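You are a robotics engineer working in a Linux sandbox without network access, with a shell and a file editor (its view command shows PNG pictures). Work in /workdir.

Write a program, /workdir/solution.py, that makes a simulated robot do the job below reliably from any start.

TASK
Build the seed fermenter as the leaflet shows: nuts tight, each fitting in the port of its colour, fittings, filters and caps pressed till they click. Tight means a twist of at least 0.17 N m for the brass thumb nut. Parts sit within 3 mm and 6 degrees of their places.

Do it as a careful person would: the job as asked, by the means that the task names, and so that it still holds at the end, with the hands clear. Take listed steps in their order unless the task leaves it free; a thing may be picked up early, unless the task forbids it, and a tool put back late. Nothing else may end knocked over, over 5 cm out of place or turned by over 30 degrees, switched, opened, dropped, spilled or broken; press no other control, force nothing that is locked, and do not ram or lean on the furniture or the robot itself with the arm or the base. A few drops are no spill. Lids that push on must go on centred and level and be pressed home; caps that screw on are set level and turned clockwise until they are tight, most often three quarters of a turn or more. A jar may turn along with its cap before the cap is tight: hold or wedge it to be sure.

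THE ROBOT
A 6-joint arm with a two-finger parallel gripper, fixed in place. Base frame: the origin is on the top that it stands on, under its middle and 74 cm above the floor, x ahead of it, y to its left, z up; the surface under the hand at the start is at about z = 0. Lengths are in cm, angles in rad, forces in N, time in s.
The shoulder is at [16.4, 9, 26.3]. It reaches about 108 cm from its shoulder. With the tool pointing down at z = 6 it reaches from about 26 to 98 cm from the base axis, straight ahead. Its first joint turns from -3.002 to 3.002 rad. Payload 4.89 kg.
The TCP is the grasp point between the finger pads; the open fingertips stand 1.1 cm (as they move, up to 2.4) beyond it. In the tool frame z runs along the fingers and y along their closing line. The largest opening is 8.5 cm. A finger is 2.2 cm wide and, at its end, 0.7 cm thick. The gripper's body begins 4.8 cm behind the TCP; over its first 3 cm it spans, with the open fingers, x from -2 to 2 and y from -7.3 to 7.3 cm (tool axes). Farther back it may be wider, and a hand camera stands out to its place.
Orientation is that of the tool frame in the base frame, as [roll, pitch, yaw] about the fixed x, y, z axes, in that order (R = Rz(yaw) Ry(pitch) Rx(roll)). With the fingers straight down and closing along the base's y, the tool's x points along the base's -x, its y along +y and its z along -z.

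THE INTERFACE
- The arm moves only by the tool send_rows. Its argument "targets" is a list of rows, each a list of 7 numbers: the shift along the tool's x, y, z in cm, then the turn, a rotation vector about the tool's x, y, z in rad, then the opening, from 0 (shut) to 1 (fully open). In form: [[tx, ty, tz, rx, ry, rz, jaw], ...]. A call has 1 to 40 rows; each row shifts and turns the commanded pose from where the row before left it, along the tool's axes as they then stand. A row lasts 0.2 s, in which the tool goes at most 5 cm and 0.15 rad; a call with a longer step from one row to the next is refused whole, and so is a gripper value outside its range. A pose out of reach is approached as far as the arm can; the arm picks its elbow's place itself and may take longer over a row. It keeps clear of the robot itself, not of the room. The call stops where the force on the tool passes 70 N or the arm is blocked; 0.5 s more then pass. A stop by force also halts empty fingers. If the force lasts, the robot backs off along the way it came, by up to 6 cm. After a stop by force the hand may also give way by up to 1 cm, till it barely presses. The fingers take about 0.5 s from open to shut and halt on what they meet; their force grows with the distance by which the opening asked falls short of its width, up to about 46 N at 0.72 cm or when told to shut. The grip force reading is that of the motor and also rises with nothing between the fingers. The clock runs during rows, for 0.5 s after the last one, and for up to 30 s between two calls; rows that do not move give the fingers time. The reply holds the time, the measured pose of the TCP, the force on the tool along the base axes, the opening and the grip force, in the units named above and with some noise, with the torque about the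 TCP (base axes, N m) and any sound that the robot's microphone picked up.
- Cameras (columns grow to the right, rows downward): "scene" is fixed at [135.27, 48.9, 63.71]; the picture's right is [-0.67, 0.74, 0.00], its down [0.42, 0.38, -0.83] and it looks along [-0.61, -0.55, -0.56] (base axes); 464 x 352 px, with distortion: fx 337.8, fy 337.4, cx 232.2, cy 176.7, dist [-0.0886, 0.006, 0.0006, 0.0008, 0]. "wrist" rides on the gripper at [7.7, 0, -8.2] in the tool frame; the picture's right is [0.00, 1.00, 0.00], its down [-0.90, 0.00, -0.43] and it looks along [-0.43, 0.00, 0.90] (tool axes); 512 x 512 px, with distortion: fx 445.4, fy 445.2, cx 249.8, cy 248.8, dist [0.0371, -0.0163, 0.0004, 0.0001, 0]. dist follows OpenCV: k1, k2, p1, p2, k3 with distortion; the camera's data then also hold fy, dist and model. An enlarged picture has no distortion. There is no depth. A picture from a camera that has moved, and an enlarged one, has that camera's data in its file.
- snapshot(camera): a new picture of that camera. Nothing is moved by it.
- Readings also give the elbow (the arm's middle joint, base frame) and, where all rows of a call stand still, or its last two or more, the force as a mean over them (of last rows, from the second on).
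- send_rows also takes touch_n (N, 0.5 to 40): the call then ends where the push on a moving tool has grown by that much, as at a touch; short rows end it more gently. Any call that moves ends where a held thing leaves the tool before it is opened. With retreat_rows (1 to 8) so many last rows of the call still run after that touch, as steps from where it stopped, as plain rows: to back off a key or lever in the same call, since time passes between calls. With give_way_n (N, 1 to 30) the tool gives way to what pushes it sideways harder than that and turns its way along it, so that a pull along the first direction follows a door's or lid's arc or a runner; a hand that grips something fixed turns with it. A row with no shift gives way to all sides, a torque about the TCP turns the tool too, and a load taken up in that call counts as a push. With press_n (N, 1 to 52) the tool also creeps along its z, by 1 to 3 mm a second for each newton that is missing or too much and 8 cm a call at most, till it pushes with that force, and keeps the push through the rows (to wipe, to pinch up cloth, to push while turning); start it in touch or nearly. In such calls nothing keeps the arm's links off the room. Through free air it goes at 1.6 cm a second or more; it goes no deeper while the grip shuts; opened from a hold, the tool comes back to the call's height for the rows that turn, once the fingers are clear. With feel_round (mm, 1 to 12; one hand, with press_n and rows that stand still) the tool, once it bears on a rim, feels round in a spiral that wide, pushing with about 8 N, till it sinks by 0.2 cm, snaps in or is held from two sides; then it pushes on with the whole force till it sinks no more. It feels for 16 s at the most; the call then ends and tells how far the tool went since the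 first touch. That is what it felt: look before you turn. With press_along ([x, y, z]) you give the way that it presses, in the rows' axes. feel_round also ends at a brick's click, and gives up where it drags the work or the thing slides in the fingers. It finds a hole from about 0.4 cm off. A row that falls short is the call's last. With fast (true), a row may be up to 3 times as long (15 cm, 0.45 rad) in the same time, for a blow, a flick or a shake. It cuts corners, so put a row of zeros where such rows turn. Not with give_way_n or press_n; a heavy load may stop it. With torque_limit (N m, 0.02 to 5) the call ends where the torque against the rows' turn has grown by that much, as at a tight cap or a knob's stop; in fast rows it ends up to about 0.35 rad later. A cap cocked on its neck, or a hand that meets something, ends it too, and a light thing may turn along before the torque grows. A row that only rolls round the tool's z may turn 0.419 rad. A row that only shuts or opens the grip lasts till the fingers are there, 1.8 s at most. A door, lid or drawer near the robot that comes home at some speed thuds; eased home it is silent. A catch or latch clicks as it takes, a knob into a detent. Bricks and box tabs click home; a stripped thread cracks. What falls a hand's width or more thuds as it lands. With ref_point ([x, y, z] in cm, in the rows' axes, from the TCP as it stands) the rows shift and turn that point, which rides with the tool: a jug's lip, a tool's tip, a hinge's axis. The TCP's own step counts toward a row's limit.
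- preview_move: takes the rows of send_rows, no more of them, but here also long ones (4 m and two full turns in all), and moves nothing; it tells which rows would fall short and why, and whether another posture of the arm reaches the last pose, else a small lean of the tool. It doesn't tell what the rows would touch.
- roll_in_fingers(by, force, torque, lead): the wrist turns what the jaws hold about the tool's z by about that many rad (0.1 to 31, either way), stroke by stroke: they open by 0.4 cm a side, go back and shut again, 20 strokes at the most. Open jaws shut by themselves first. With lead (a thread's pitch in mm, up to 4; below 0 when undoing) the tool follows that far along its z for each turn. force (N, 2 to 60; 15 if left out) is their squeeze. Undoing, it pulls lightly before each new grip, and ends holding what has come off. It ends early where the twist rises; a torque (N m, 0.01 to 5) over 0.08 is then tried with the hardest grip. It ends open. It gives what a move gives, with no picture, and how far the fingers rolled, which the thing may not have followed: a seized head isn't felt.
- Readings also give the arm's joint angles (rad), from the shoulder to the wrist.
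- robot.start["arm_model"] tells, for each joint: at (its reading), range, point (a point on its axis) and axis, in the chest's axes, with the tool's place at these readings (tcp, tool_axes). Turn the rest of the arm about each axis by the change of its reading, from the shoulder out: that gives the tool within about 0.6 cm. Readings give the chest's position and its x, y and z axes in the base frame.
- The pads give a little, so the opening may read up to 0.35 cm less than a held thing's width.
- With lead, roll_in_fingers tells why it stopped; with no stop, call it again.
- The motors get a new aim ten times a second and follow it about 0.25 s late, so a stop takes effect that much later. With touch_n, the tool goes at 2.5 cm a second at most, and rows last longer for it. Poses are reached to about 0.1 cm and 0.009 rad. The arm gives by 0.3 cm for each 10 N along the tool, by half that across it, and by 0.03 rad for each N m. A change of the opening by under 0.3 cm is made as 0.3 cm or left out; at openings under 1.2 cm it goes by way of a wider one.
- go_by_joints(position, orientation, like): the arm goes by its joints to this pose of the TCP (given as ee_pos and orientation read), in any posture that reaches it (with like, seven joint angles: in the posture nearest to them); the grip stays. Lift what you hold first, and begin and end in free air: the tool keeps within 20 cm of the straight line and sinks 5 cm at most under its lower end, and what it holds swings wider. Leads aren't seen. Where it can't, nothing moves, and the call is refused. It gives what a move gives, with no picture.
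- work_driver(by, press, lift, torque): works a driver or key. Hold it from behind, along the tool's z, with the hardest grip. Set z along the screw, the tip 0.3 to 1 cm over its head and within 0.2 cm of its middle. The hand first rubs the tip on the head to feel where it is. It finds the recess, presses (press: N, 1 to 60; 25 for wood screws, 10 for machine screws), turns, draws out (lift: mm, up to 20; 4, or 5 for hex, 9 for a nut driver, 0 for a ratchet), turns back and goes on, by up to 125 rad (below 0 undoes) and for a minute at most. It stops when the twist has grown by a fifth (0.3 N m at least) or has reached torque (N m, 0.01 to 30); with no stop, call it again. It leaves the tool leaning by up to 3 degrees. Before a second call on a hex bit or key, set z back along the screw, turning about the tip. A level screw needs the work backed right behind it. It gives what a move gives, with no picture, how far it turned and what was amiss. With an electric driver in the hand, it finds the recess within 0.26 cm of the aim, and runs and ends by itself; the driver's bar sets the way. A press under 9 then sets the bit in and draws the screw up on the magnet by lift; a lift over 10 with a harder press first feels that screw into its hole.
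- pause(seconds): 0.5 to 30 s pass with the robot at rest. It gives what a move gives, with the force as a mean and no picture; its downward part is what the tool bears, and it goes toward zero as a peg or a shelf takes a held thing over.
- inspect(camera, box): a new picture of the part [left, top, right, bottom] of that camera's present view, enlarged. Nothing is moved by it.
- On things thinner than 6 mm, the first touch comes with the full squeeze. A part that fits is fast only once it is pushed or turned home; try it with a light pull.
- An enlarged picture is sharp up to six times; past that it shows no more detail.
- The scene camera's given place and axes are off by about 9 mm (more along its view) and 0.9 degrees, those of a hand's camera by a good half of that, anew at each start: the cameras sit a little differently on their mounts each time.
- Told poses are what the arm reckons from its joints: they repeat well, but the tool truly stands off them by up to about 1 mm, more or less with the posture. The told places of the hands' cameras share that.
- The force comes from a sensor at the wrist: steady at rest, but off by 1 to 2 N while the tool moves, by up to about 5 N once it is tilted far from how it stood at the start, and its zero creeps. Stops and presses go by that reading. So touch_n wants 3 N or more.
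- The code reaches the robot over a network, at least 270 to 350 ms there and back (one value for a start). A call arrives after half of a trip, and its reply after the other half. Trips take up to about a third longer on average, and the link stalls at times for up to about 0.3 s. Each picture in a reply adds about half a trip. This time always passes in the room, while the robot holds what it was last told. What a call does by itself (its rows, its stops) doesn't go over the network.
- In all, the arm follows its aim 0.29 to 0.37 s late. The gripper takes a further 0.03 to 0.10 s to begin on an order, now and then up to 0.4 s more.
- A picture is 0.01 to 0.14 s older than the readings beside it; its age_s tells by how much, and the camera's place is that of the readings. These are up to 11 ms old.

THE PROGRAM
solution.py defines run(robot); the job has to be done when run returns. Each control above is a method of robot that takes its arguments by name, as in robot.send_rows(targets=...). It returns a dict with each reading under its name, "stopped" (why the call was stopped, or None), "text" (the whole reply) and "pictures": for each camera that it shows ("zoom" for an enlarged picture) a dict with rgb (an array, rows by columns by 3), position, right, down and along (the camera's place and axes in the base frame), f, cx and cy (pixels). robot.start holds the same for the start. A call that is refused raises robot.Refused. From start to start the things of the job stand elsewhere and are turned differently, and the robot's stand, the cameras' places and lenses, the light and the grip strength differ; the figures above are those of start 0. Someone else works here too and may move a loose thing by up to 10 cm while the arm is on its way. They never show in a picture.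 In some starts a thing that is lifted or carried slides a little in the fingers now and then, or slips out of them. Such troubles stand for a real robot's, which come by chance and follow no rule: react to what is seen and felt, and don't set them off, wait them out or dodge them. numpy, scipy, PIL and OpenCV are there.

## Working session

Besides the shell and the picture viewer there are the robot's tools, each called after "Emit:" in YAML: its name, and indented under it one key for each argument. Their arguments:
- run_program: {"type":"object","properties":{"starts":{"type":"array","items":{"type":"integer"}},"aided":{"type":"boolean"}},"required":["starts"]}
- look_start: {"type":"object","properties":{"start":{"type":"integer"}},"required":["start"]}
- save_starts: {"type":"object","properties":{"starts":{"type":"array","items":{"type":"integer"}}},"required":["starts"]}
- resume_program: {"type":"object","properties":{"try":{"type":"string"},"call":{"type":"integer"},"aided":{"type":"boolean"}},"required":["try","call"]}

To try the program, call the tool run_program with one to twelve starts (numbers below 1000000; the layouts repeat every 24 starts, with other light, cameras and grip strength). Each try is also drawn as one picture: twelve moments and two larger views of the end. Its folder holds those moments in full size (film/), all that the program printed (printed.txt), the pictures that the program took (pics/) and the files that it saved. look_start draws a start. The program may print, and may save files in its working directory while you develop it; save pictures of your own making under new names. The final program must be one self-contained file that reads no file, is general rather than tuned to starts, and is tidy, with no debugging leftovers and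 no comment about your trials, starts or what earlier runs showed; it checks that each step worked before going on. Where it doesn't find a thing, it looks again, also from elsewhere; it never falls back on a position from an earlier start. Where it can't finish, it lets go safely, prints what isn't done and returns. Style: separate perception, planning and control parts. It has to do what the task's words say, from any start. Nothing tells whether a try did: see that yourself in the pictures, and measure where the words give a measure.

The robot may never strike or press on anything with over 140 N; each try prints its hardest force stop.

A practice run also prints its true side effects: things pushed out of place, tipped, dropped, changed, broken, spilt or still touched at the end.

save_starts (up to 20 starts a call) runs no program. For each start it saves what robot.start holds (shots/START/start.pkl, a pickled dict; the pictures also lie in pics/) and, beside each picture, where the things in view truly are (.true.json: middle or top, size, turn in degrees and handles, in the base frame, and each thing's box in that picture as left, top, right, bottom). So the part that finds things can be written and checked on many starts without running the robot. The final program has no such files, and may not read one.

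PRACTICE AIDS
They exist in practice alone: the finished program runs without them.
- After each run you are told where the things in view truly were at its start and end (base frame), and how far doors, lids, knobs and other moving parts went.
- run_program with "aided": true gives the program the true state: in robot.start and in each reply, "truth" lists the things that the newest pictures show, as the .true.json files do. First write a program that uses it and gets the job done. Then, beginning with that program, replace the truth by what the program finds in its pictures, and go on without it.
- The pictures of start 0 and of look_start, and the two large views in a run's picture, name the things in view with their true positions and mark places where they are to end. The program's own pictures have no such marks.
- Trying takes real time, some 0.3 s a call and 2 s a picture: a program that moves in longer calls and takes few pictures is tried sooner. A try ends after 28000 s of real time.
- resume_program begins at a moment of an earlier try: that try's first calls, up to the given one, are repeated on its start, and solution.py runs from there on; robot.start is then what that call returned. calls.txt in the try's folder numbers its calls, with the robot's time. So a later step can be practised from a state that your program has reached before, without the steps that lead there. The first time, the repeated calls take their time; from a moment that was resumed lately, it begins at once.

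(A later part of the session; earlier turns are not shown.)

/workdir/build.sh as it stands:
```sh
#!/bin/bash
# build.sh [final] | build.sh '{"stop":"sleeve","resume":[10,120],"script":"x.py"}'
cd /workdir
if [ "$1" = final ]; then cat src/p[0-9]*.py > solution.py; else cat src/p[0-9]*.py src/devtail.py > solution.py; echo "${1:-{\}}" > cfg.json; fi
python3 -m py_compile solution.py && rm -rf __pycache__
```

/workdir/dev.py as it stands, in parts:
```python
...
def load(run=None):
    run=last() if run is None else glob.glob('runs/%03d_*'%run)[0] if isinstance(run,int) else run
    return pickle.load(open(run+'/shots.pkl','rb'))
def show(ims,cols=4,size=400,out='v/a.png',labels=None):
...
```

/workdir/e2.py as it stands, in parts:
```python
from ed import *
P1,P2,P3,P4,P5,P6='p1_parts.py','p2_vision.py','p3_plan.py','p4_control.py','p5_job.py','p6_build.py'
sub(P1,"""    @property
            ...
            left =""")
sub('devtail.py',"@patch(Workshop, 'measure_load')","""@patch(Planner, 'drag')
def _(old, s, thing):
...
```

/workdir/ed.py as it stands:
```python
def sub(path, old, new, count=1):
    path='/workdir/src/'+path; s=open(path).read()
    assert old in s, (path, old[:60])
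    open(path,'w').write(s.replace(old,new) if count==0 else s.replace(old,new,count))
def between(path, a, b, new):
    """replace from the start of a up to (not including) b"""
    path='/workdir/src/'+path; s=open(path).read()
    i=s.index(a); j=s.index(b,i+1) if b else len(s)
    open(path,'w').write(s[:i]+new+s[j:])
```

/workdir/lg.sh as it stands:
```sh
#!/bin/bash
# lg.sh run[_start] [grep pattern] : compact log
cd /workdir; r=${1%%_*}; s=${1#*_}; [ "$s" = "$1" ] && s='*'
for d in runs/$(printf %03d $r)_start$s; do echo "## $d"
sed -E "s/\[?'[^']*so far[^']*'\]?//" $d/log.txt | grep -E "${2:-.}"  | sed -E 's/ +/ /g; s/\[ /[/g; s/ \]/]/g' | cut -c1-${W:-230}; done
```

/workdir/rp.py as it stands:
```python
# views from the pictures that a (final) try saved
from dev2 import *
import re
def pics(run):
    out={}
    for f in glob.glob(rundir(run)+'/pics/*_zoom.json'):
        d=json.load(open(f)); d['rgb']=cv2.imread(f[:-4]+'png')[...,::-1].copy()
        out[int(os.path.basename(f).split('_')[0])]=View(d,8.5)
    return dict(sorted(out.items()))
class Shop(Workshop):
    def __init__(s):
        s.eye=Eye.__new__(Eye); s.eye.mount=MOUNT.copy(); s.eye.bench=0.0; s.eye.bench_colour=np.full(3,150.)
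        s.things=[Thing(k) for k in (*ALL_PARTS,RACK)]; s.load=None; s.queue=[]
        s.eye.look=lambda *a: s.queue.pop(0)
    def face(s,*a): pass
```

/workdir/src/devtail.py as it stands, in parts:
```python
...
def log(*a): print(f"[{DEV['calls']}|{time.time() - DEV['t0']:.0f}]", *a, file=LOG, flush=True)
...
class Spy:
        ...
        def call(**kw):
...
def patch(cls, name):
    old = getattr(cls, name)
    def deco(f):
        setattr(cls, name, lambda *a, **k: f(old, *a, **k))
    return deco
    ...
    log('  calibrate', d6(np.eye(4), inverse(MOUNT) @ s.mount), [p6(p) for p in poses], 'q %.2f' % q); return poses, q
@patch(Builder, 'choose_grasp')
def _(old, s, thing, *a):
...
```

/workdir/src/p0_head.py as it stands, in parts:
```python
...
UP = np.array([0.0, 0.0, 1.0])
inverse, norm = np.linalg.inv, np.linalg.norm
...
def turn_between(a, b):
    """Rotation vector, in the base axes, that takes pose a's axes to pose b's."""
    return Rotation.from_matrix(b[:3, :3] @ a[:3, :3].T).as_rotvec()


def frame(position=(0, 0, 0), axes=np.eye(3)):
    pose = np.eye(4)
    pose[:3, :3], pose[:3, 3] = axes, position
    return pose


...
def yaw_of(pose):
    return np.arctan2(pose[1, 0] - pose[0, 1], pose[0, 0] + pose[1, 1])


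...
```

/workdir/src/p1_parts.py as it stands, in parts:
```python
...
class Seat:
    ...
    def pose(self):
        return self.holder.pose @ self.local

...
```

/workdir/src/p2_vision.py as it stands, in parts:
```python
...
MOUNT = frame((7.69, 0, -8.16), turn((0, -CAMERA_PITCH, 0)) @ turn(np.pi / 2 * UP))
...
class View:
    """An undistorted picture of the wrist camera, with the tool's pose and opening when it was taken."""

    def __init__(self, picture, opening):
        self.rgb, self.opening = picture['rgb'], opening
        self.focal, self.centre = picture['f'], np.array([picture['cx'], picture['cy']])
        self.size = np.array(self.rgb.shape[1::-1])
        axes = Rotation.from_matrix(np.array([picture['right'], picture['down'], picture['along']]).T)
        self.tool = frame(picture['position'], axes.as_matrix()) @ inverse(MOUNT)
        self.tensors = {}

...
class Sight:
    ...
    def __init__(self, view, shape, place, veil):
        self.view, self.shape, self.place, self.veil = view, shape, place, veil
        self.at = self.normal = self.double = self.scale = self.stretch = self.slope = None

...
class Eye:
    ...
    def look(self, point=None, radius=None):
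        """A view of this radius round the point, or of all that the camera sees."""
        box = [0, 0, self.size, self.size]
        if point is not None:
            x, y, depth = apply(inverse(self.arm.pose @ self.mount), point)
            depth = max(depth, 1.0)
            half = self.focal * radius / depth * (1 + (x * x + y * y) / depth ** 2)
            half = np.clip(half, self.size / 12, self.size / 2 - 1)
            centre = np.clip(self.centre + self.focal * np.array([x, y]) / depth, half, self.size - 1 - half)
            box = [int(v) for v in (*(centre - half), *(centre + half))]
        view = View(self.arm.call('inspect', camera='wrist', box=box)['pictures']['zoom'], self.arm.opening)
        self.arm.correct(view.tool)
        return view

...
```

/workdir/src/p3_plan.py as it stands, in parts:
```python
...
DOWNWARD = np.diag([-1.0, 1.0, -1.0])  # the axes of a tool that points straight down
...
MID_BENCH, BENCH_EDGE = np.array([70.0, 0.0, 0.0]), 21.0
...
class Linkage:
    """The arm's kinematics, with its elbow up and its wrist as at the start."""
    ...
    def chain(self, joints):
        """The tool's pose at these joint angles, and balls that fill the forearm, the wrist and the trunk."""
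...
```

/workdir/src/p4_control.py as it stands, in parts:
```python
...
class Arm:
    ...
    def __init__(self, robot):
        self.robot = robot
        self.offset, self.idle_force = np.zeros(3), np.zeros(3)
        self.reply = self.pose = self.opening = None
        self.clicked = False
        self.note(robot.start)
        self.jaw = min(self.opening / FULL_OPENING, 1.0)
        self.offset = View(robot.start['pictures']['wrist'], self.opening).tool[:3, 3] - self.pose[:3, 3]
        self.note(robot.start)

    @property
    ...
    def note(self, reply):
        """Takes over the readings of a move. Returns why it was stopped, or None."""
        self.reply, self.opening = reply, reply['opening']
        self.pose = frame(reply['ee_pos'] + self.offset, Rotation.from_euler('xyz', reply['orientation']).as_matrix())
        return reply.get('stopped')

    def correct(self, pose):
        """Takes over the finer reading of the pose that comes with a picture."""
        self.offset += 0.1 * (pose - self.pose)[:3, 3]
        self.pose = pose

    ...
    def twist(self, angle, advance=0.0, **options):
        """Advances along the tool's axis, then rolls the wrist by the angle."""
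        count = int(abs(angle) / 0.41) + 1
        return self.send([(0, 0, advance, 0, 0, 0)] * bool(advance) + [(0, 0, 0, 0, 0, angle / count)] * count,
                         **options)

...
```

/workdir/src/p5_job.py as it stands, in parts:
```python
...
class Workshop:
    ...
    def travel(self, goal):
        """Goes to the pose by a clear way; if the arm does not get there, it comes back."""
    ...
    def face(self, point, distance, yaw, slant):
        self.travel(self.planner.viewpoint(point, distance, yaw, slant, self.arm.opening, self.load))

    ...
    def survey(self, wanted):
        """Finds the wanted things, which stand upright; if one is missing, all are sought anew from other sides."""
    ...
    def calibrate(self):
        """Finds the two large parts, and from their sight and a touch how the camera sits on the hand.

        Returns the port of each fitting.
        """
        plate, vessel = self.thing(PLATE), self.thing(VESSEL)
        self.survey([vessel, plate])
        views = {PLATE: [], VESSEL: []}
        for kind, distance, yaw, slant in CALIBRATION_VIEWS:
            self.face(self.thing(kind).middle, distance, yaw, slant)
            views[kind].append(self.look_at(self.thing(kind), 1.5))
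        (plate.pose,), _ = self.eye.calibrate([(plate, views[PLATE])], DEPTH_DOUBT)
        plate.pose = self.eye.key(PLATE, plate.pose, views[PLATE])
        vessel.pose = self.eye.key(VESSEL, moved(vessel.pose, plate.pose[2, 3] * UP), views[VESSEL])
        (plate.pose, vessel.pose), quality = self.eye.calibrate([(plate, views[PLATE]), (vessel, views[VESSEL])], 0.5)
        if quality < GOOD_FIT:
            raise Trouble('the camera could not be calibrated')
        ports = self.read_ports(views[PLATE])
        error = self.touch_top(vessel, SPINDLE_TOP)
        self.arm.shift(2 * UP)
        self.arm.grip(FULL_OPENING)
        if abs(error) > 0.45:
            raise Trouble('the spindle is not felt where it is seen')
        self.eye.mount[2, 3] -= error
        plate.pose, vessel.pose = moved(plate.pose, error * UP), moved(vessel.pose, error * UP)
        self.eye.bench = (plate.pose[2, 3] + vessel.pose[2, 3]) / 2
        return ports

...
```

```bash
cd /workdir; ls runs/045_start61/pics | wc -l; python3 - <<'E'
import json,glob,numpy as np,re
# told camera place at the start vs nominal, all tries
for d in sorted(glob.glob('/workdir/runs/04[345]_start*')):
    j=json.load(open(d+'/pics/000_wrist.json'))
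    print(d[-12:], j['position'], j['along'], j['right'], j['f'], j['cx'])
E
```

```text
334
/043_start36 [36.78, 17.76, 44.33] [0.4323, -0.0001, -0.9017] [0.0006, 1.0, 0.0003] 445.4 249.8
/043_start37 [36.29, 34.47, 42.57] [0.4304, -0.0007, -0.9027] [-0.0025, 1.0, -0.002] 445.4 249.8
/043_start38 [36.37, 21.9, 43.12] [0.4324, 0.0007, -0.9016] [-0.0017, 1.0, -0.0] 445.4 249.8
/043_start39 [34.91, 9.46, 44.09] [0.43, -0.0008, -0.9028] [0.0007, 1.0, -0.0005] 445.4 249.8
/043_start40 [39.0, 2.78, 44.38] [0.4303, -0.0001, -0.9027] [0.0011, 1.0, 0.0004] 445.4 249.8
/043_start41 [26.83, 33.98, 39.67] [0.4299, -0.0015, -0.9029] [0.0016, 1.0, -0.0009] 445.4 249.8
/043_start42 [37.48, 13.46, 42.43] [0.4312, -0.0008, -0.9023] [0.0019, 1.0, -0.0] 445.4 249.8
/043_start43 [42.3, 38.74, 35.77] [0.4313, 0.0019, -0.9022] [-0.0, 1.0, 0.0022] 445.4 249.8
/043_start44 [36.24, -40.25, 35.33] [0.431, -0.0003, -0.9024] [-0.0008, 1.0, -0.0008] 445.4 249.8
/043_start45 [36.12, -18.25, 34.19] [0.4301, -0.0014, -0.9029] [0.0004, 1.0, -0.0014] 445.4 249.8
/043_start46 [49.39, 8.8, 41.95] [0.4302, -0.0015, -0.9027] [0.0019, 1.0, -0.0008] 445.4 249.8
/043_start47 [38.57, -16.77, 41.99] [0.4318, -0.0003, -0.902] [-0.0005, 1.0, -0.0006] 445.4 249.8
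044_start120 [46.85, -11.63, 42.09] [0.4298, -0.0009, -0.9029] [0.0026, 1.0, 0.0003] 445.4 249.8
044_start121 [41.85, 34.73, 36.75] [0.4287, 0.0001, -0.9034] [0.0005, 1.0, 0.0004] 445.4 249.8
044_start122 [43.18, -11.8, 43.75] [0.4296, -0.0004, -0.903] [0.0008, 1.0, -0.0] 445.4 249.8
044_start123 [25.34, 33.12, 39.19] [0.4303, -0.0016, -0.9027] [0.0004, 1.0, -0.0015] 445.4 249.8
044_start124 [51.55, 5.77, 41.71] [0.43, 0.0002, -0.9028] [0.0014, 1.0, 0.0009] 445.4 249.8
044_start125 [29.98, 29.74, 41.85] [0.4304, -0.0004, -0.9027] [0.0007, 1.0, -0.0002] 445.4 249.8
044_start126 [40.18, -3.54, 36.02] [0.4315, -0.0008, -0.9022] [-0.0003, 1.0, -0.0009] 445.4 249.8
044_start127 [37.3, 24.59, 40.73] [0.4304, 0.0006, -0.9026] [-0.0008, 1.0, 0.0003] 445.4 249.8
044_start128 [40.79, 23.65, 42.23] [0.432, 0.0027, -0.9019] [0.0006, 1.0, 0.0034] 445.4 249.8
044_start129 [46.12, -25.3, 43.08] [0.4293, -0.0012, -0.9031] [0.0012, 1.0, -0.0008] 445.4 249.8
044_start130 [44.14, -10.81, 41.08] [0.4294, -0.0017, -0.9031] [0.0013, 1.0, -0.0012] 445.4 249.8
044_start131 [33.64, 18.92, 40.02] [0.4303, -0.0017, -0.9027] [0.0036, 1.0, -0.0002] 445.4 249.8
045_start127 [37.3, 24.59, 40.73] [0.4304, 0.0006, -0.9026] [-0.0008, 1.0, 0.0003] 445.4 249.8
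/045_start60 [49.7, -29.56, 34.33] [0.4307, 0.0004, -0.9025] [0.0004, 1.0, 0.0007] 445.4 249.8
/045_start61 [53.08, 2.54, 44.74] [0.4296, 0.0013, -0.9031] [0.0006, 1.0, 0.0017] 445.4 249.8
/045_start62 [39.45, 27.45, 39.75] [0.4303, -0.0004, -0.9027] [0.0005, 1.0, -0.0003] 445.4 249.8
/045_start63 [35.99, -3.73, 40.83] [0.431, -0.0005, -0.9023] [-0.0005, 1.0, -0.0008] 445.4 249.8
/045_start64 [39.62, -4.66, 44.13] [0.4318, -0.0008, -0.902] [-0.0006, 1.0, -0.0012] 445.4 249.8
/045_start65 [43.77, -18.03, 39.46] [0.4315, -0.0005, -0.9021] [0.0015, 1.0, 0.0001] 445.4 249.8
/045_start66 [44.13, 8.51, 41.47] [0.4315, -0.0006, -0.9021] [0.0015, 1.0, 0.0001] 445.4 249.8
/045_start67 [52.29, -23.3, 34.36] [0.4287, -0.0023, -0.9034] [-0.0001, 1.0, -0.0026] 445.4 249.8
/045_start68 [38.68, 3.03, 36.19] [0.4304, -0.0019, -0.9026] [0.0014, 1.0, -0.0016] 445.4 249.8
/045_start69 [49.88, -5.73, 35.02] [0.4302, 0.0009, -0.9027] [-0.0022, 1.0, -0.0001] 445.4 249.8
/045_start70 [37.42, 29.4, 39.93] [0.4295, 0.0013, -0.9031] [0.0005, 1.0, 0.0016] 445.4 249.8
```

```bash
cd /workdir && cat > q_.py <<'E'
from dev2 import *
for f in sorted(glob.glob('shots/*/start.pkl'),key=lambda f:int(f.split('/')[1])):
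    s=pickle.load(open(f,'rb')); p=s['pictures']['wrist']
    T=View(p,8.5).tool; E=frame(s['ee_pos'],Rotation.from_euler('xyz',s['orientation']).as_matrix())
    w=turn_between(E,T)
    L=Linkage(s); j=np.delete(s['joint angles'],2); F=L.chain(j)[0]
    print(f.split('/')[1], s['ee_pos'], (T-E)[:3,3].round(2), (1000*w).round(1), np.cross(w,s['ee_pos']).round(2), (F-E)[:3,3].round(2),(1000*turn_between(E,F)).round(1))
E
OMP_NUM_THREADS=1 python3 q_.py
```

```text
0 [46.38, -26.27, 29.39] [ 0.08 -0.1  -0.03] [ 0.6 -0.   0.3] [ 0.01 -0.   -0.01] [-0.03  0.   -0.03] [1.5 0.2 0.6]
1 [52.56, -8.47, 31.04] [-0.03  0.11 -0.03] [ 1.6  0.5 -2.4] [-0.01 -0.18 -0.04] [-0.07 -0.03 -0.04] [ 0.3  1.9 -2.6]
2 [39.54, 34.96, 26.27] [-0.11  0.02 -0.05] [ 1.5  1.3 -1.5] [ 0.09 -0.1  -0.  ] [ 0.02 -0.05  0.02] [ 0.4 -0.1 -2.4]
3 [56.68, -1.06, 26.66] [-0.02 -0.15 -0.03] [-0.  -0.1  0.8] [-0.    0.04  0.01] [-0.02  0.02 -0.01] [0.5 1.  2.6]
4 [44.79, 45.99, 34.25] [-0.09  0.02 -0.05] [0.4 0.6 0.6] [-0.01  0.01 -0.01] [-0.01  0.02 -0.04] [-1.2  1.1  0.4]
5 [53.61, 30.8, 27.84] [-0.04  0.1  -0.05] [-0.1  2.2  1.7] [ 0.01  0.09 -0.12] [0.   0.07 0.03] [0.9 0.  2.6]
6 [46.1, 26.1, 28.89] [-0.18 -0.01 -0.05] [ 2.   1.1 -1. ] [ 0.06 -0.1  -0.  ] [-0.03 -0.04 -0.02] [ 0.4 -0.1  0.4]
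7 [54.59, -11.52, 30.67] [ 0.06 -0.12 -0.05] [ 1.4  0.8 -1.2] [ 0.01 -0.11 -0.06] [-0.01  0.01 -0.03] [ 1.4  1.9 -0.6]
8 [58.22, 5.74, 29.14] [-0.   -0.12 -0.03] [ 1.3 -1.1  1.7] [-0.04  0.06  0.07] [-0.06  0.03 -0.09] [0.5 3.  0.6]
9 [52.05, -24.11, 30.12] [ 0.1  -0.03 -0.03] [-1.7 -0.3 -1.2] [-0.04 -0.01  0.06] [-0.05 -0.03  0.03] [-0.7  0.1 -0.6]
10 [41.57, 24.22, 26.6] [-0.07 -0.01 -0.03] [-0.2  0.5 -1.9] [ 0.06 -0.07 -0.03] [-0.02 -0.   -0.01] [-0.3  1.  -1.6]
11 [35.37, -25.23, 36.69] [ 0.03  0.1  -0.05] [-1.   0.1  0.8] [0.03 0.07 0.02] [ 0.01 -0.03  0.01] [-0.5  0.2  0.4]
12 [39.38, 27.67, 35.28] [-0.14  0.02 -0.05] [-0.1 -1.3 -1.3] [-0.01 -0.05  0.05] [-0.06  0.07 -0.02] [ 0.3  0.5 -0.4]
13 [51.26, 38.33, 31.71] [ 0.14 -0.   -0.02] [-1.2 -0.3  0.7] [-0.04  0.07 -0.03] [-0.02  0.06  0.03] [1.  0.8 0.6]
14 [47.95, -4.2, 29.06] [ 0.01  0.1  -0.06] [1.3 1.7 0.7] [ 0.05 -0.   -0.09] [-0.04 -0.03 -0.06] [-0.8  2.1 -1.6]
15 [30.95, -30.15, 27.11] [-0.03 -0.07 -0.06] [ 1.4  1.2 -1.7] [-0.02 -0.09 -0.08] [-0.    0.02  0.  ] [-0.7  0.2 -0.6]
16 [39.71, 28.45, 36.18] [ 0.05 -0.1  -0.05] [ 0.1  0.6 -2.3] [ 0.09 -0.1  -0.02] [0.   0.04 0.  ] [ 0.2 -0.1 -0.4]
17 [50.24, 8.89, 31.41] [-0.09  0.1  -0.05] [-0.8  0.   0.8] [-0.01  0.07 -0.01] [0.02 0.   0.01] [-0.8  0.  -0.4]
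18 [55.77, 21.33, 31.75] [-0.05 -0.11 -0.04] [-0.9  1.8 -0.5] [ 0.07  0.   -0.12] [-0.04 -0.   -0.03] [-1.1  0.9  0.4]
19 [40.69, -38.49, 27.71] [ 0.05 -0.11 -0.05] [ 0.3  0.2 -0.7] [-0.02 -0.04 -0.02] [-0.03 -0.05  0.02] [-0.5  0.2 -2.4]
20 [45.94, 21.58, 34.82] [-0.01 -0.08 -0.02] [-1.1 -1.3 -0.9] [-0.03 -0.01  0.04] [-0.   -0.03 -0.02] [-0.6 -0.  -0.6]
21 [40.1, -35.65, 26.12] [-0.27  0.19 -0.19] [-2.   2.3  2.8] [ 0.16  0.16 -0.02] [-0.02  0.08  0.01] [-0.7  0.2  0.6]
22 [39.78, 38.24, 36.82] [-0.12 -0.06 -0.06] [1.7 0.1 0.6] [-0.02 -0.04  0.06] [ 0.02 -0.02  0.03] [-0.6 -0.1  0.6]
23 [63.83, 5.16, 35.34] [-0.11 -0.12 -0.04] [ 1.1  1.2 -1.1] [ 0.05 -0.11 -0.07] [0.03 0.02 0.08] [ 0.1 -2.   0.4]
127 [44.44, 24.51, 33.49] [ 0.55  0.09 -0.92] [0.7 0.1 0.4] [-0.01 -0.01  0.01] [0.02 0.01 0.03] [ 0.2 -0.1 -0.4]
```

```bash
cd /workdir && cat > x9.py <<'E'
arm, shop = job.arm, job.shop
for k,(pt,yaw,sl) in enumerate([((70,0,10),0,0.44),((70,0,10),0,0.44),((70,0,10),1.57,0.44),((70,0,10),2.8,0.44),((70,0,10),-1.57,0.44),((98,0,10),0,0.44),((45,0,10),0,0.2),((45,-15,10),-1.57,0.44)]):
    shop.face(np.array(pt,float),36,yaw,sl)
    E0=np.array(arm.reply['ee_pos'])
    for j in range(3):
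        r=robot.inspect(camera='wrist',box=[100,100,200,200])
        if k==0 and j==0: log(list(r))
        T=View(r['pictures']['zoom'],8.5).tool
        if 'ee_pos' in r:
            E=frame(r['ee_pos'],Rotation.from_euler('xyz',r['orientation']).as_matrix())
            log('GAP',k,'yaw %.0f'%np.degrees(yaw_of(T@frame(axes=DOWNWARD))),(T-E)[:3,3].round(3),(1000*turn_between(E,T)).round(1),'ee-move',(r['ee_pos']-E0).round(2))
        else: log('GAP',k,(T[:3,3]-E0).round(3))
E
./build.sh '{"script":"x9.py"}'
```

```text
(no output)
```

Emit:
run_program:
  starts: [127,21,5]

```text
start 127: the program ran to its end; ended at 41 s after 32 calls; force stops 0; side effects: none; picture: runs/048_start127/film.png
truly, at the start (base frame, cm): fermenter vessel middle [69.3, -0.7, 7.5], turned 176.0 degrees; steel turbine middle [82.2, 10.3, 1.2], turned -180.0 degrees; white spacer sleeve middle [80.2, 15.0, 1.0], turned -148.0 degrees; teal impeller middle [97.0, 14.8, 1.2], turned -173.0 degrees; red seal ring middle [108.9, -0.8, 0.6], turned 160.0 degrees; beige head plate middle [92.5, -2.7, 1.7], turned 180.0 degrees; purple spindle cap middle [103.5, 16.6, 0.7], turned 166.0 degrees; brass thumb nut middle [55.8, -5.0, 0.9], turned 162.0 degrees; brass thumb nut middle [64.9, 11.9, 0.9], turned 178.0 degrees; brass thumb nut middle [57.4, 2.1, 0.9], turned 154.0 degrees; red acidity probe middle [36.6, -17.5, 7.1], turned 170.0 degrees; blue oxygen probe middle [53.9, -20.6, 7.1], turned 170.0 degrees; yellow temperature sensor middle [40.9, -18.3, 7.0], turned 170.0 degrees; green air sparger middle [32.2, -16.7, 7.5], turned 170.0 degrees; orange sample pipe middle [49.6, -19.8, 7.0], turned 170.0 degrees; black blanking bung middle [58.2, -21.4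, 9.8], turned 170.0 degrees
truly, at the end (base frame, cm): fermenter vessel middle [69.3, -0.7, 7.5], turned 176.0 degrees; steel turbine middle [82.2, 10.3, 1.2], turned -180.0 degrees; white spacer sleeve middle [80.2, 15.0, 1.0], turned -148.0 degrees; teal impeller middle [97.0, 14.8, 1.2], turned -173.0 degrees; red seal ring middle [108.9, -0.8, 0.6], turned 160.0 degrees; beige head plate middle [92.5, -2.7, 1.7], turned 180.0 degrees; purple spindle cap middle [103.5, 16.6, 0.7], turned 166.0 degrees; brass thumb nut middle [55.8, -5.0, 0.9], turned 162.0 degrees; brass thumb nut middle [64.9, 11.9, 0.9], turned 178.0 degrees; brass thumb nut middle [57.4, 2.1, 0.9], turned 154.0 degrees; red acidity probe middle [36.6, -17.5, 7.1], turned 170.0 degrees; blue oxygen probe middle [53.9, -20.6, 7.1], turned 170.0 degrees; yellow temperature sensor middle [40.9, -18.3, 7.0], turned 170.0 degrees; green air sparger middle [32.2, -16.7, 7.5], turned 170.0 degrees; orange sample pipe middle [49.6, -19.8, 7.0], turned 170.0 degrees; black blanking bung middle [58.2, -21.4, 9.8], turned 170.0 degrees

start 21: the program ran to its end; ended at 40 s after 32 calls; force stops 0; side effects: none; picture: runs/048_start21/film.png
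truly, at the start (base frame, cm): fermenter vessel middle [72.3, -3.1, 7.5], turned 171.0 degrees; steel turbine middle [72.4, 13.9, 1.2], turned 147.0 degrees; white spacer sleeve middle [82.4, 15.7, 1.0], turned -176.0 degrees; teal impeller middle [98.1, 11.7, 1.2], turned -154.0 degrees; red seal ring middle [110.5, -5.2, 0.6], turned -170.0 degrees; beige head plate middle [94.4, -1.4, 1.7], turned -174.0 degrees; purple spindle cap middle [107.2, 11.0, 0.7], turned -172.0 degrees; brass thumb nut middle [64.9, 9.5, 0.9], turned -141.0 degrees; brass thumb nut middle [64.3, 16.4, 0.9], turned -166.0 degrees; brass thumb nut middle [54.0, 4.2, 0.9], turned -171.0 degrees; red acidity probe middle [31.9, -7.9, 7.1], turned -173.0 degrees; blue oxygen probe middle [49.4, -5.7, 7.1], turned -173.0 degrees; yellow temperature sensor middle [36.3, -7.3, 7.0], turned -173.0 degrees; green air sparger middle [27.5, -8.4, 7.5], turned -173.0 degrees; orange sample pipe middle [45.0, -6.3, 7.0], turned -173.0 degrees; black blanking bung middle [53.7, -5.2, 9.8], turned -173.0 degrees
truly, at the end (base frame, cm): fermenter vessel middle [72.3, -3.1, 7.5], turned 171.0 degrees; steel turbine middle [72.4, 13.9, 1.2], turned 147.0 degrees; white spacer sleeve middle [82.4, 15.7, 1.0], turned -176.0 degrees; teal impeller middle [98.1, 11.7, 1.2], turned -154.0 degrees; red seal ring middle [110.5, -5.2, 0.6], turned -170.0 degrees; beige head plate middle [94.4, -1.4, 1.7], turned -174.0 degrees; purple spindle cap middle [107.2, 11.0, 0.7], turned -172.0 degrees; brass thumb nut middle [64.9, 9.5, 0.9], turned -141.0 degrees; brass thumb nut middle [64.3, 16.4, 0.9], turned -166.0 degrees; brass thumb nut middle [54.0, 4.2, 0.9], turned -171.0 degrees; red acidity probe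 middle [31.9, -7.9, 7.1], turned -173.0 degrees; blue oxygen probe middle [49.4, -5.7, 7.1], turned -173.0 degrees; yellow temperature sensor middle [36.3, -7.3, 7.0], turned -173.0 degrees; green air sparger middle [27.5, -8.4, 7.5], turned -173.0 degrees; orange sample pipe middle [45.0, -6.3, 7.0], turned -173.0 degrees; black blanking bung middle [53.7, -5.2, 9.8], turned -173.0 degrees

start 5: the program ran to its end; ended at 42 s after 32 calls; force stops 0; side effects: none; picture: runs/048_start5/film.png
truly, at the start (base frame, cm): fermenter vessel middle [70.2, -5.3, 7.5], turned 172.0 degrees; steel turbine middle [78.8, 14.9, 1.2], turned 152.0 degrees; white spacer sleeve middle [82.4, 6.9, 1.0], turned 153.0 degrees; teal impeller middle [93.6, 5.1, 1.2], turned 160.0 degrees; red seal ring middle [106.6, -5.6, 0.6], turned 160.0 degrees; beige head plate middle [89.4, -7.6, 1.7], turned 179.0 degrees; purple spindle cap middle [103.7, 8.2, 0.7], turned 177.0 degrees; brass thumb nut middle [64.1, 13.9, 0.9], turned -174.0 degrees; brass thumb nut middle [63.5, 6.8, 0.9], turned 178.0 degrees; brass thumb nut middle [56.9, 15.5, 0.9], turned -149.0 degrees; red acidity probe middle [33.3, -12.0, 7.1], turned -173.0 degrees; blue oxygen probe middle [50.8, -10.0, 7.1], turned -173.0 degrees; yellow temperature sensor middle [37.7, -11.5, 7.0], turned -173.0 degrees; green air sparger middle [29.0, -12.6, 7.5], turned -173.0 degrees; orange sample pipe middle [46.4, -10.5, 7.0], turned -173.0 degrees; black blanking bung middle [55.2, -9.5, 9.8], turned -173.0 degrees
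truly, at the end (base frame, cm): fermenter vessel middle [70.2, -5.3, 7.5], turned 172.0 degrees; steel turbine middle [78.8, 14.9, 1.2], turned 152.0 degrees; white spacer sleeve middle [82.4, 6.9, 1.0], turned 153.0 degrees; teal impeller middle [93.6, 5.1, 1.2], turned 160.0 degrees; red seal ring middle [106.6, -5.6, 0.6], turned 160.0 degrees; beige head plate middle [89.4, -7.6, 1.7], turned 179.0 degrees; purple spindle cap middle [103.7, 8.2, 0.7], turned 177.0 degrees; brass thumb nut middle [64.1, 13.9, 0.9], turned -174.0 degrees; brass thumb nut middle [63.5, 6.8, 0.9], turned 178.0 degrees; brass thumb nut middle [56.9, 15.5, 0.9], turned -149.0 degrees; red acidity probe middle [33.3, -12.0, 7.1], turned -173.0 degrees; blue oxygen probe middle [50.8, -10.0, 7.1], turned -173.0 degrees; yellow temperature sensor middle [37.7, -11.5, 7.0], turned -173.0 degrees; green air sparger middle [29.0, -12.6, 7.5], turned -173.0 degrees; orange sample pipe middle [46.4, -10.5, 7.0], turned -173.0 degrees; black blanking bung middle [55.2, -9.5, 9.8], turned -173.0 degrees
```

```bash
cd /workdir && ./lg.sh 48 'GAP|stopped|zoom|pictures' | cut -c1-200
```

```text
## runs/048_start127
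[2|1] ['stopped', 'text', '5.14 times; it has an f, cx and cy of its own', 'pictures']
[2|1] GAP 0 [0.558 0.131 -0.962]
[3|2] GAP 0 [0.56 0.129 -0.96]
[4|2] GAP 0 [0.559 0.13 -0.961]
[6|3] GAP 1 [0.548 0.12 -0.949]
[7|4] GAP 1 [0.548 0.119 -0.948]
[8|4] GAP 1 [0.548 0.12 -0.948]
[10|6] GAP 2 [0.105 0.509 -0.982]
[11|7] GAP 2 [0.099 0.517 -0.973]
[12|7] GAP 2 [0.099 0.518 -0.972]
[14|9] GAP 3 [-0.064 0.145 -1.011]
[15|9] GAP 3 [-0.062 0.139 -1.001]
[16|10] GAP 3 [-0.062 0.139 -1.001]
[18|13] GAP 4 [0.127 -0.369 -0.968]
[19|13] GAP 4 [0.132 -0.369 -0.958]
[20|14] GAP 4 [0.132 -0.369 -0.968]
[22|16] GAP 5 [0.541 0.086 -0.963]
[23|16] GAP 5 [0.543 0.102 -0.961]
[24|17] GAP 5 [0.542 0.102 -0.962]
[26|19] GAP 6 [0.354 0.113 -1.009]
[27|19] GAP 6 [0.36 0.114 -1.011]
[28|19] GAP 6 [0.371 0.114 -1.011]
[30|21] GAP 7 [0.073 -0.273 -0.934]
[31|22] GAP 7 [0.077 -0.264 -0.933]
[32|22] GAP 7 [0.077 -0.274 -0.933]
## runs/048_start21
[2|2] ['stopped', 'text', '5.14 times; it has an f, cx and cy of its own', 'pictures']
[2|2] GAP 0 [-0.247 0.113 -0.202]
[3|2] GAP 0 [-0.236 0.125 -0.201]
[4|3] GAP 0 [-0.236 0.114 -0.201]
[6|4] GAP 1 [-0.247 0.172 -0.152]
[7|4] GAP 1 [-0.247 0.172 -0.152]
[8|4] GAP 1 [-0.247 0.172 -0.162]
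[10|6] GAP 2 [-0.063 -0.088 -0.166]
[11|7] GAP 2 [-0.056 -0.078 -0.166]
[12|7] GAP 2 [-0.055 -0.079 -0.167]
[14|9] GAP 3 [0.231 0.019 -0.08]
[15|9] GAP 3 [0.231 0.015 -0.089]
[16|10] GAP 3 [0.231 0.015 -0.089]
[18|13] GAP 4 [0.024 0.355 -0.152]
[19|13] GAP 4 [0.03 0.354 -0.152]
[20|13] GAP 4 [0.021 0.354 -0.152]
[22|15] GAP 5 [-0.25 0.16 -0.186]
[23|16] GAP 5 [-0.248 0.167 -0.175]
[24|16] GAP 5 [-0.249 0.167 -0.175]
[26|18] GAP 6 [-0.226 0.141 -0.126]
[27|18] GAP 6 [-0.247 0.141 -0.136]
[28|19] GAP 6 [-0.235 0.142 -0.135]
[30|20] GAP 7 [-0.004 0.4 -0.175]
[31|21] GAP 7 [-0.008 0.408 -0.174]
[32|21] GAP 7 [-0.009 0.398 -0.174]
## runs/048_start5
[2|1] ['stopped', 'text', '5.14 times; it has an f, cx and cy of its own', 'pictures']
[2|1] GAP 0 [-0.03 0.147 -0.016]
[3|2] GAP 0 [-0.03 0.165 -0.026]
[4|2] GAP 0 [-0.031 0.166 -0.027]
[6|3] GAP 1 [-0.05 0.116 -0.056]
[7|4] GAP 1 [-0.05 0.116 -0.056]
[8|4] GAP 1 [-0.05 0.117 -0.056]
[10|6] GAP 2 [-0.061 0.107 -0.037]
[11|7] GAP 2 [-0.066 0.116 -0.028]
[12|7] GAP 2 [-0.065 0.117 -0.027]
[14|9] GAP 3 [-0.057 0.098 -0.043]
[15|9] GAP 3 [-0.057 0.085 -0.052]
[16|10] GAP 3 [-0.057 0.085 -0.052]
[18|13] GAP 4 [-0.051 0.066 -0.053]
[19|13] GAP 4 [-0.045 0.055 -0.043]
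[20|14] GAP 4 [-0.045 0.055 -0.042]
[22|16] GAP 5 [-0.055 0.166 -0.07]
[23|16] GAP 5 [-0.053 0.171 -0.048]
[24|17] GAP 5 [-0.053 0.171 -0.048]
[26|19] GAP 6 [-0.026 0.124 -0.017]
[27|19] GAP 6 [-0.027 0.114 -0.008]
[28|20] GAP 6 [-0.018 0.115 -0.019]
[30|22] GAP 7 [-0.039 0.076 -0.024]
[31|22] GAP 7 [-0.044 0.075 -0.023]
[32|23] GAP 7 [-0.035 0.076 -0.024]
```

```bash
cd /workdir && cat > e_.py <<'E'
from ed import *
sub('p2_vision.py','''    def __init__(self, picture, opening):
        self.rgb, self.opening = picture['rgb'], opening''','''    def __init__(self, picture, opening, told_mount):
        self.rgb, self.opening = picture['rgb'], opening''')
sub('p2_vision.py',"axes.as_matrix()) @ inverse(MOUNT)","axes.as_matrix()) @ inverse(told_mount)")
sub('p2_vision.py','''        view = View(self.arm.call('inspect', camera='wrist', box=box)['pictures']['zoom'], self.arm.opening)
''','''        picture = self.arm.call('inspect', camera='wrist', box=box)['pictures']['zoom']
        view = View(picture, self.arm.opening, self.arm.told_mount)
''')
sub('p4_control.py','''        self.offset, self.idle_force = np.zeros(3), np.zeros(3)
''','''        self.offset, self.idle_force, self.told_mount = np.zeros(3), np.zeros(3), MOUNT
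''')
sub('p4_control.py','''        self.offset = View(robot.start['pictures']['wrist'], self.opening).tool[:3, 3] - self.pose[:3, 3]
        self.note(robot.start)
''','')
sub('p4_control.py','''    def correct(self, pose):''','''    def match_readings(self):
        """Rolls the wrist, to learn how the camera's told place follows from the tool's.

        Part of the gap between them turns with the hand, and a small part does not.
        """
        rows, gaps = [np.eye(3, 6) / 4], [np.zeros(3)]
        for roll in np.linspace(-2.8, 2.8, 9):
            self.twist(roll - self.roll)
            picture = self.call('snapshot', camera='wrist')['pictures']['wrist']
            rows.append(np.c_[np.eye(3), self.pose[:3, :3]])
            gaps.append(np.subtract(picture['position'], self.reply['ee_pos']))
        self.offset, place = np.linalg.lstsq(np.vstack(rows), np.concatenate(gaps), rcond=None)[0].reshape(2, 3)
        self.told_mount = frame(place, MOUNT[:3, :3])
        self.note(self.reply)

    def correct(self, pose):''')
sub('p5_job.py','''        self.survey([vessel, plate])
        views =''','''        self.travel(frame(MID_BENCH + 34 * UP, DOWNWARD))
        self.arm.match_readings()
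        self.survey([vessel, plate])
        views =''')
sub('devtail.py',"@patch(Builder, 'choose_grasp')","""@patch(Arm, 'match_readings')
def _(old, s):
    old(s); log('  MATCH', s.offset, (s.told_mount - MOUNT)[:3, 3])
@patch(Workshop, 'touch_top')
def _(old, s, *a):
    r = old(s, *a); log('  TOUCH %.2f' % r); return r
@patch(Builder, 'choose_grasp')""")
E
python3 e_.py; sed -i 's/View(d,8.5)/View(d,8.5,MOUNT)/' rp.py; cat runs/045_start61/printed.txt; tail -150 runs/045_start61/calls.txt | awk '{printf "%s:%s:%s ", $1,$2,substr($4,1,4)}'; ls runs/045_start61/pics | grep json | tail -60 | tr '\n' ' '
```

```text
Stopped, as the thumb nut is not found. Not done: thumb nut, blanking bung, acidity probe, oxygen probe, temperature sensor, air sparger, sample pipe, condenser, sample cap, inlet filter, exhaust filter.
194:328.2:send 195:328.5:insp 196:330.9:send 197:331.3:insp 198:333.4:send 199:333.7:insp 200:336.2:send 201:338.5:send 202:340.4:send 203:342.0:send 204:343.8:send 205:344.1:insp 206:347.0:send 207:350.6:send 208:351.0:insp 209:353.8:send 210:355.8:send 211:356.1:insp 212:357.9:send 213:359.9:send 214:360.3:insp 215:363.5:send 216:363.8:insp 217:364.3:insp 218:364.8:insp 219:367.4:send 220:367.9:insp 221:370.2:send 222:371.8:send 223:373.6:send 224:373.9:insp 225:375.9:send 226:379.0:send 227:379.3:insp 228:382.1:send 229:384.1:send 230:384.4:insp 231:386.1:send 232:388.3:send 233:388.6:insp 234:391.2:send 235:391.5:insp 236:392.0:insp 237:392.5:insp 238:395.0:send 239:395.4:insp 240:398.0:send 241:399.6:send 242:401.3:send 243:401.7:insp 244:403.7:send 245:407.1:send 246:407.5:insp 247:410.2:send 248:412.3:send 249:412.6:insp 250:414.4:send 251:416.5:send 252:416.8:insp 253:420.0:send 254:421.6:send 255:423.4:send 256:425.3:send 257:425.6:insp 258:427.8:send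 259:428.1:insp 260:432.3:send 261:432.7:insp 262:440.0:send 263:440.3:insp 264:444.8:send 265:445.1:insp 266:446.2:insp 267:450.3:insp 268:455.2:insp 269:461.2:send 270:461.6:insp 271:471.3:send 272:471.6:insp 273:486.9:send 274:488.3:send 275:488.7:insp 276:500.2:send 277:500.6:insp 278:511.6:send 279:511.9:insp 280:512.9:insp 281:516.9:insp 282:521.6:insp 283:526.1:send 284:526.4:insp 285:536.3:send 286:537.5:send 287:537.9:insp 288:549.3:send 289:549.5:insp 290:559.7:send 291:560.0:insp 292:571.3:send 293:571.6:insp 294:574.3:send 295:574.6:insp 296:575.6:insp 297:578.3:insp 298:585.0:send 299:585.4:insp 300:586.3:insp 301:592.6:send 302:593.0:insp 303:594.0:insp 304:597.8:insp 305:601.6:insp 306:610.8:send 307:611.2:insp 308:620.4:send 309:620.7:insp 310:627.5:send 311:627.8:insp 312:637.3:send 313:637.6:insp 314:648.7:send 315:649.1:insp 316:650.1:insp 317:654.1:insp 318:659.8:send 319:660.2:insp 320:664.3:send 321:664.6:insp 322:665.5:insp 323:674.5:send 324:674.8:insp 325:675.8:insp 326:679.7:insp 327:684.5:send 328:684.8:insp 329:685.8:insp 330:690.1:insp 331:696.5:send 332:696.9:insp 333:706.9:send 334:707.1:insp 335:717.4:send 336:717.8:insp 337:725.1:send 338:725.4:insp 339:734.4:send 340:734.7:insp 341:736.8:send 342:738.6:send 343:741.2:send 268_zoom.json 270_zoom.json 271_zoom.json 272_zoom.json 274_zoom.json 279_zoom.json 282_zoom.json 285_zoom.json 288_zoom.json 294_zoom.json 296_zoom.json 298_zoom.json 300_zoom.json 303_zoom.json 304_zoom.json 305_zoom.json 306_zoom.json 308_zoom.json 311_zoom.json 314_zoom.json 317_zoom.json 319_zoom.json 320_zoom.json 321_zoom.json 322_zoom.json 324_zoom.json 328_zoom.json 330_zoom.json 332_zoom.json 335_zoom.json 337_zoom.json 338_zoom.json 339_zoom.json 341_zoom.json 342_zoom.json 344_zoom.json 345_zoom.json 346_zoom.json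 347_zoom.json 350_zoom.json 352_zoom.json 354_zoom.json 357_zoom.json 359_zoom.json 360_zoom.json 361_zoom.json 363_zoom.json 365_zoom.json 366_zoom.json 369_zoom.json 370_zoom.json 371_zoom.json 373_zoom.json 374_zoom.json 375_zoom.json 377_zoom.json 379_zoom.json 382_zoom.json 384_zoom.json 386_zoom.json 
```

View /workdir/runs/045_start61/film.png

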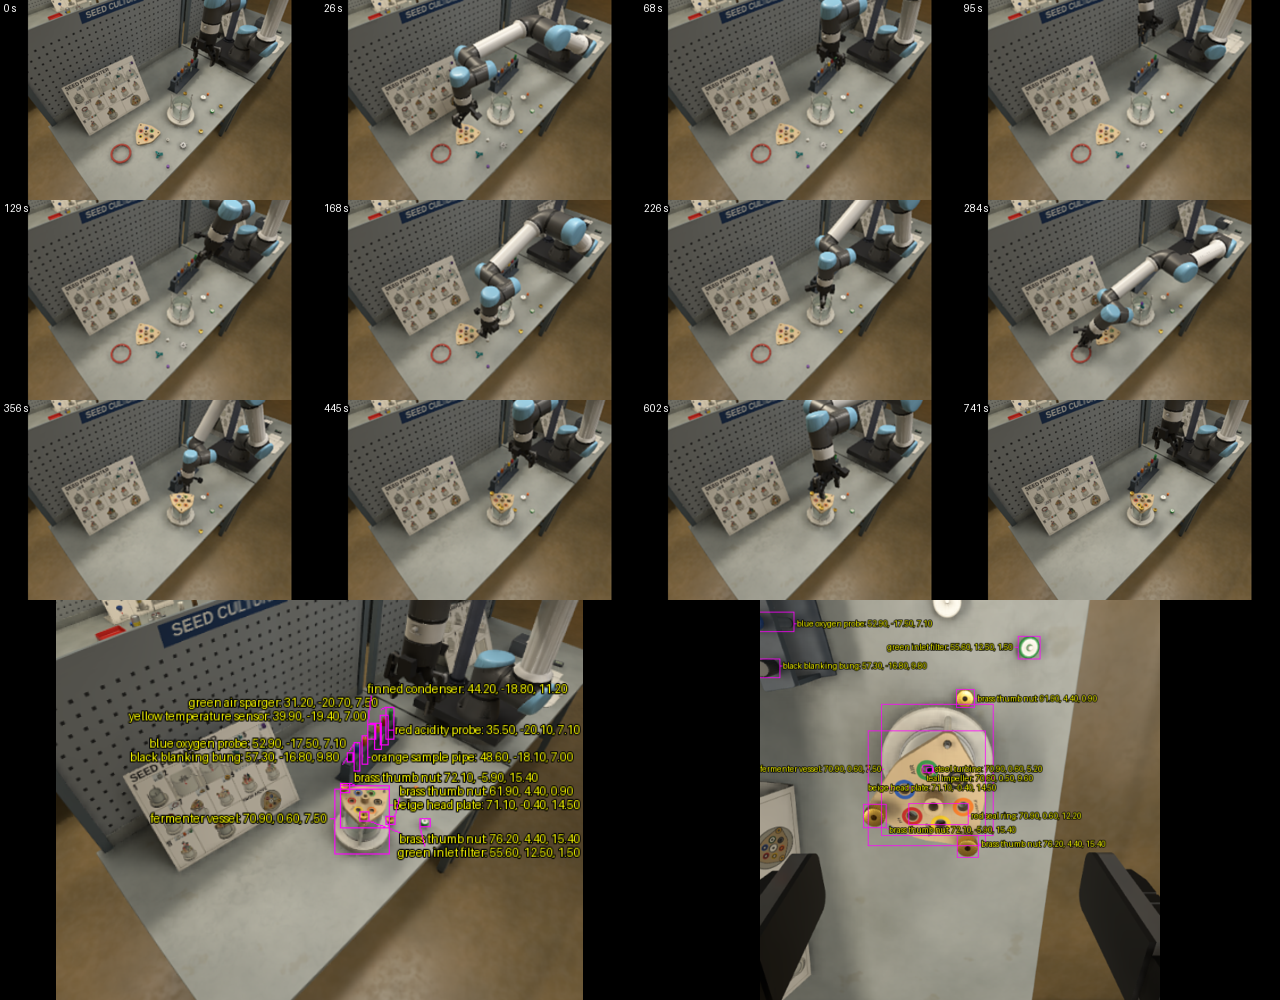

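```bash
cd /workdir && cat > q_.py <<'E'
from rp import *
V=pics((45,61)); ns=[n for n in V if n>=284][:40]
show([V[n] for n in ns],8,200,labels=['%d f%d'%(n,V[n].focal) for n in ns])
E
OMP_NUM_THREADS=1 python3 q_.py
```

```text
(no output)
```

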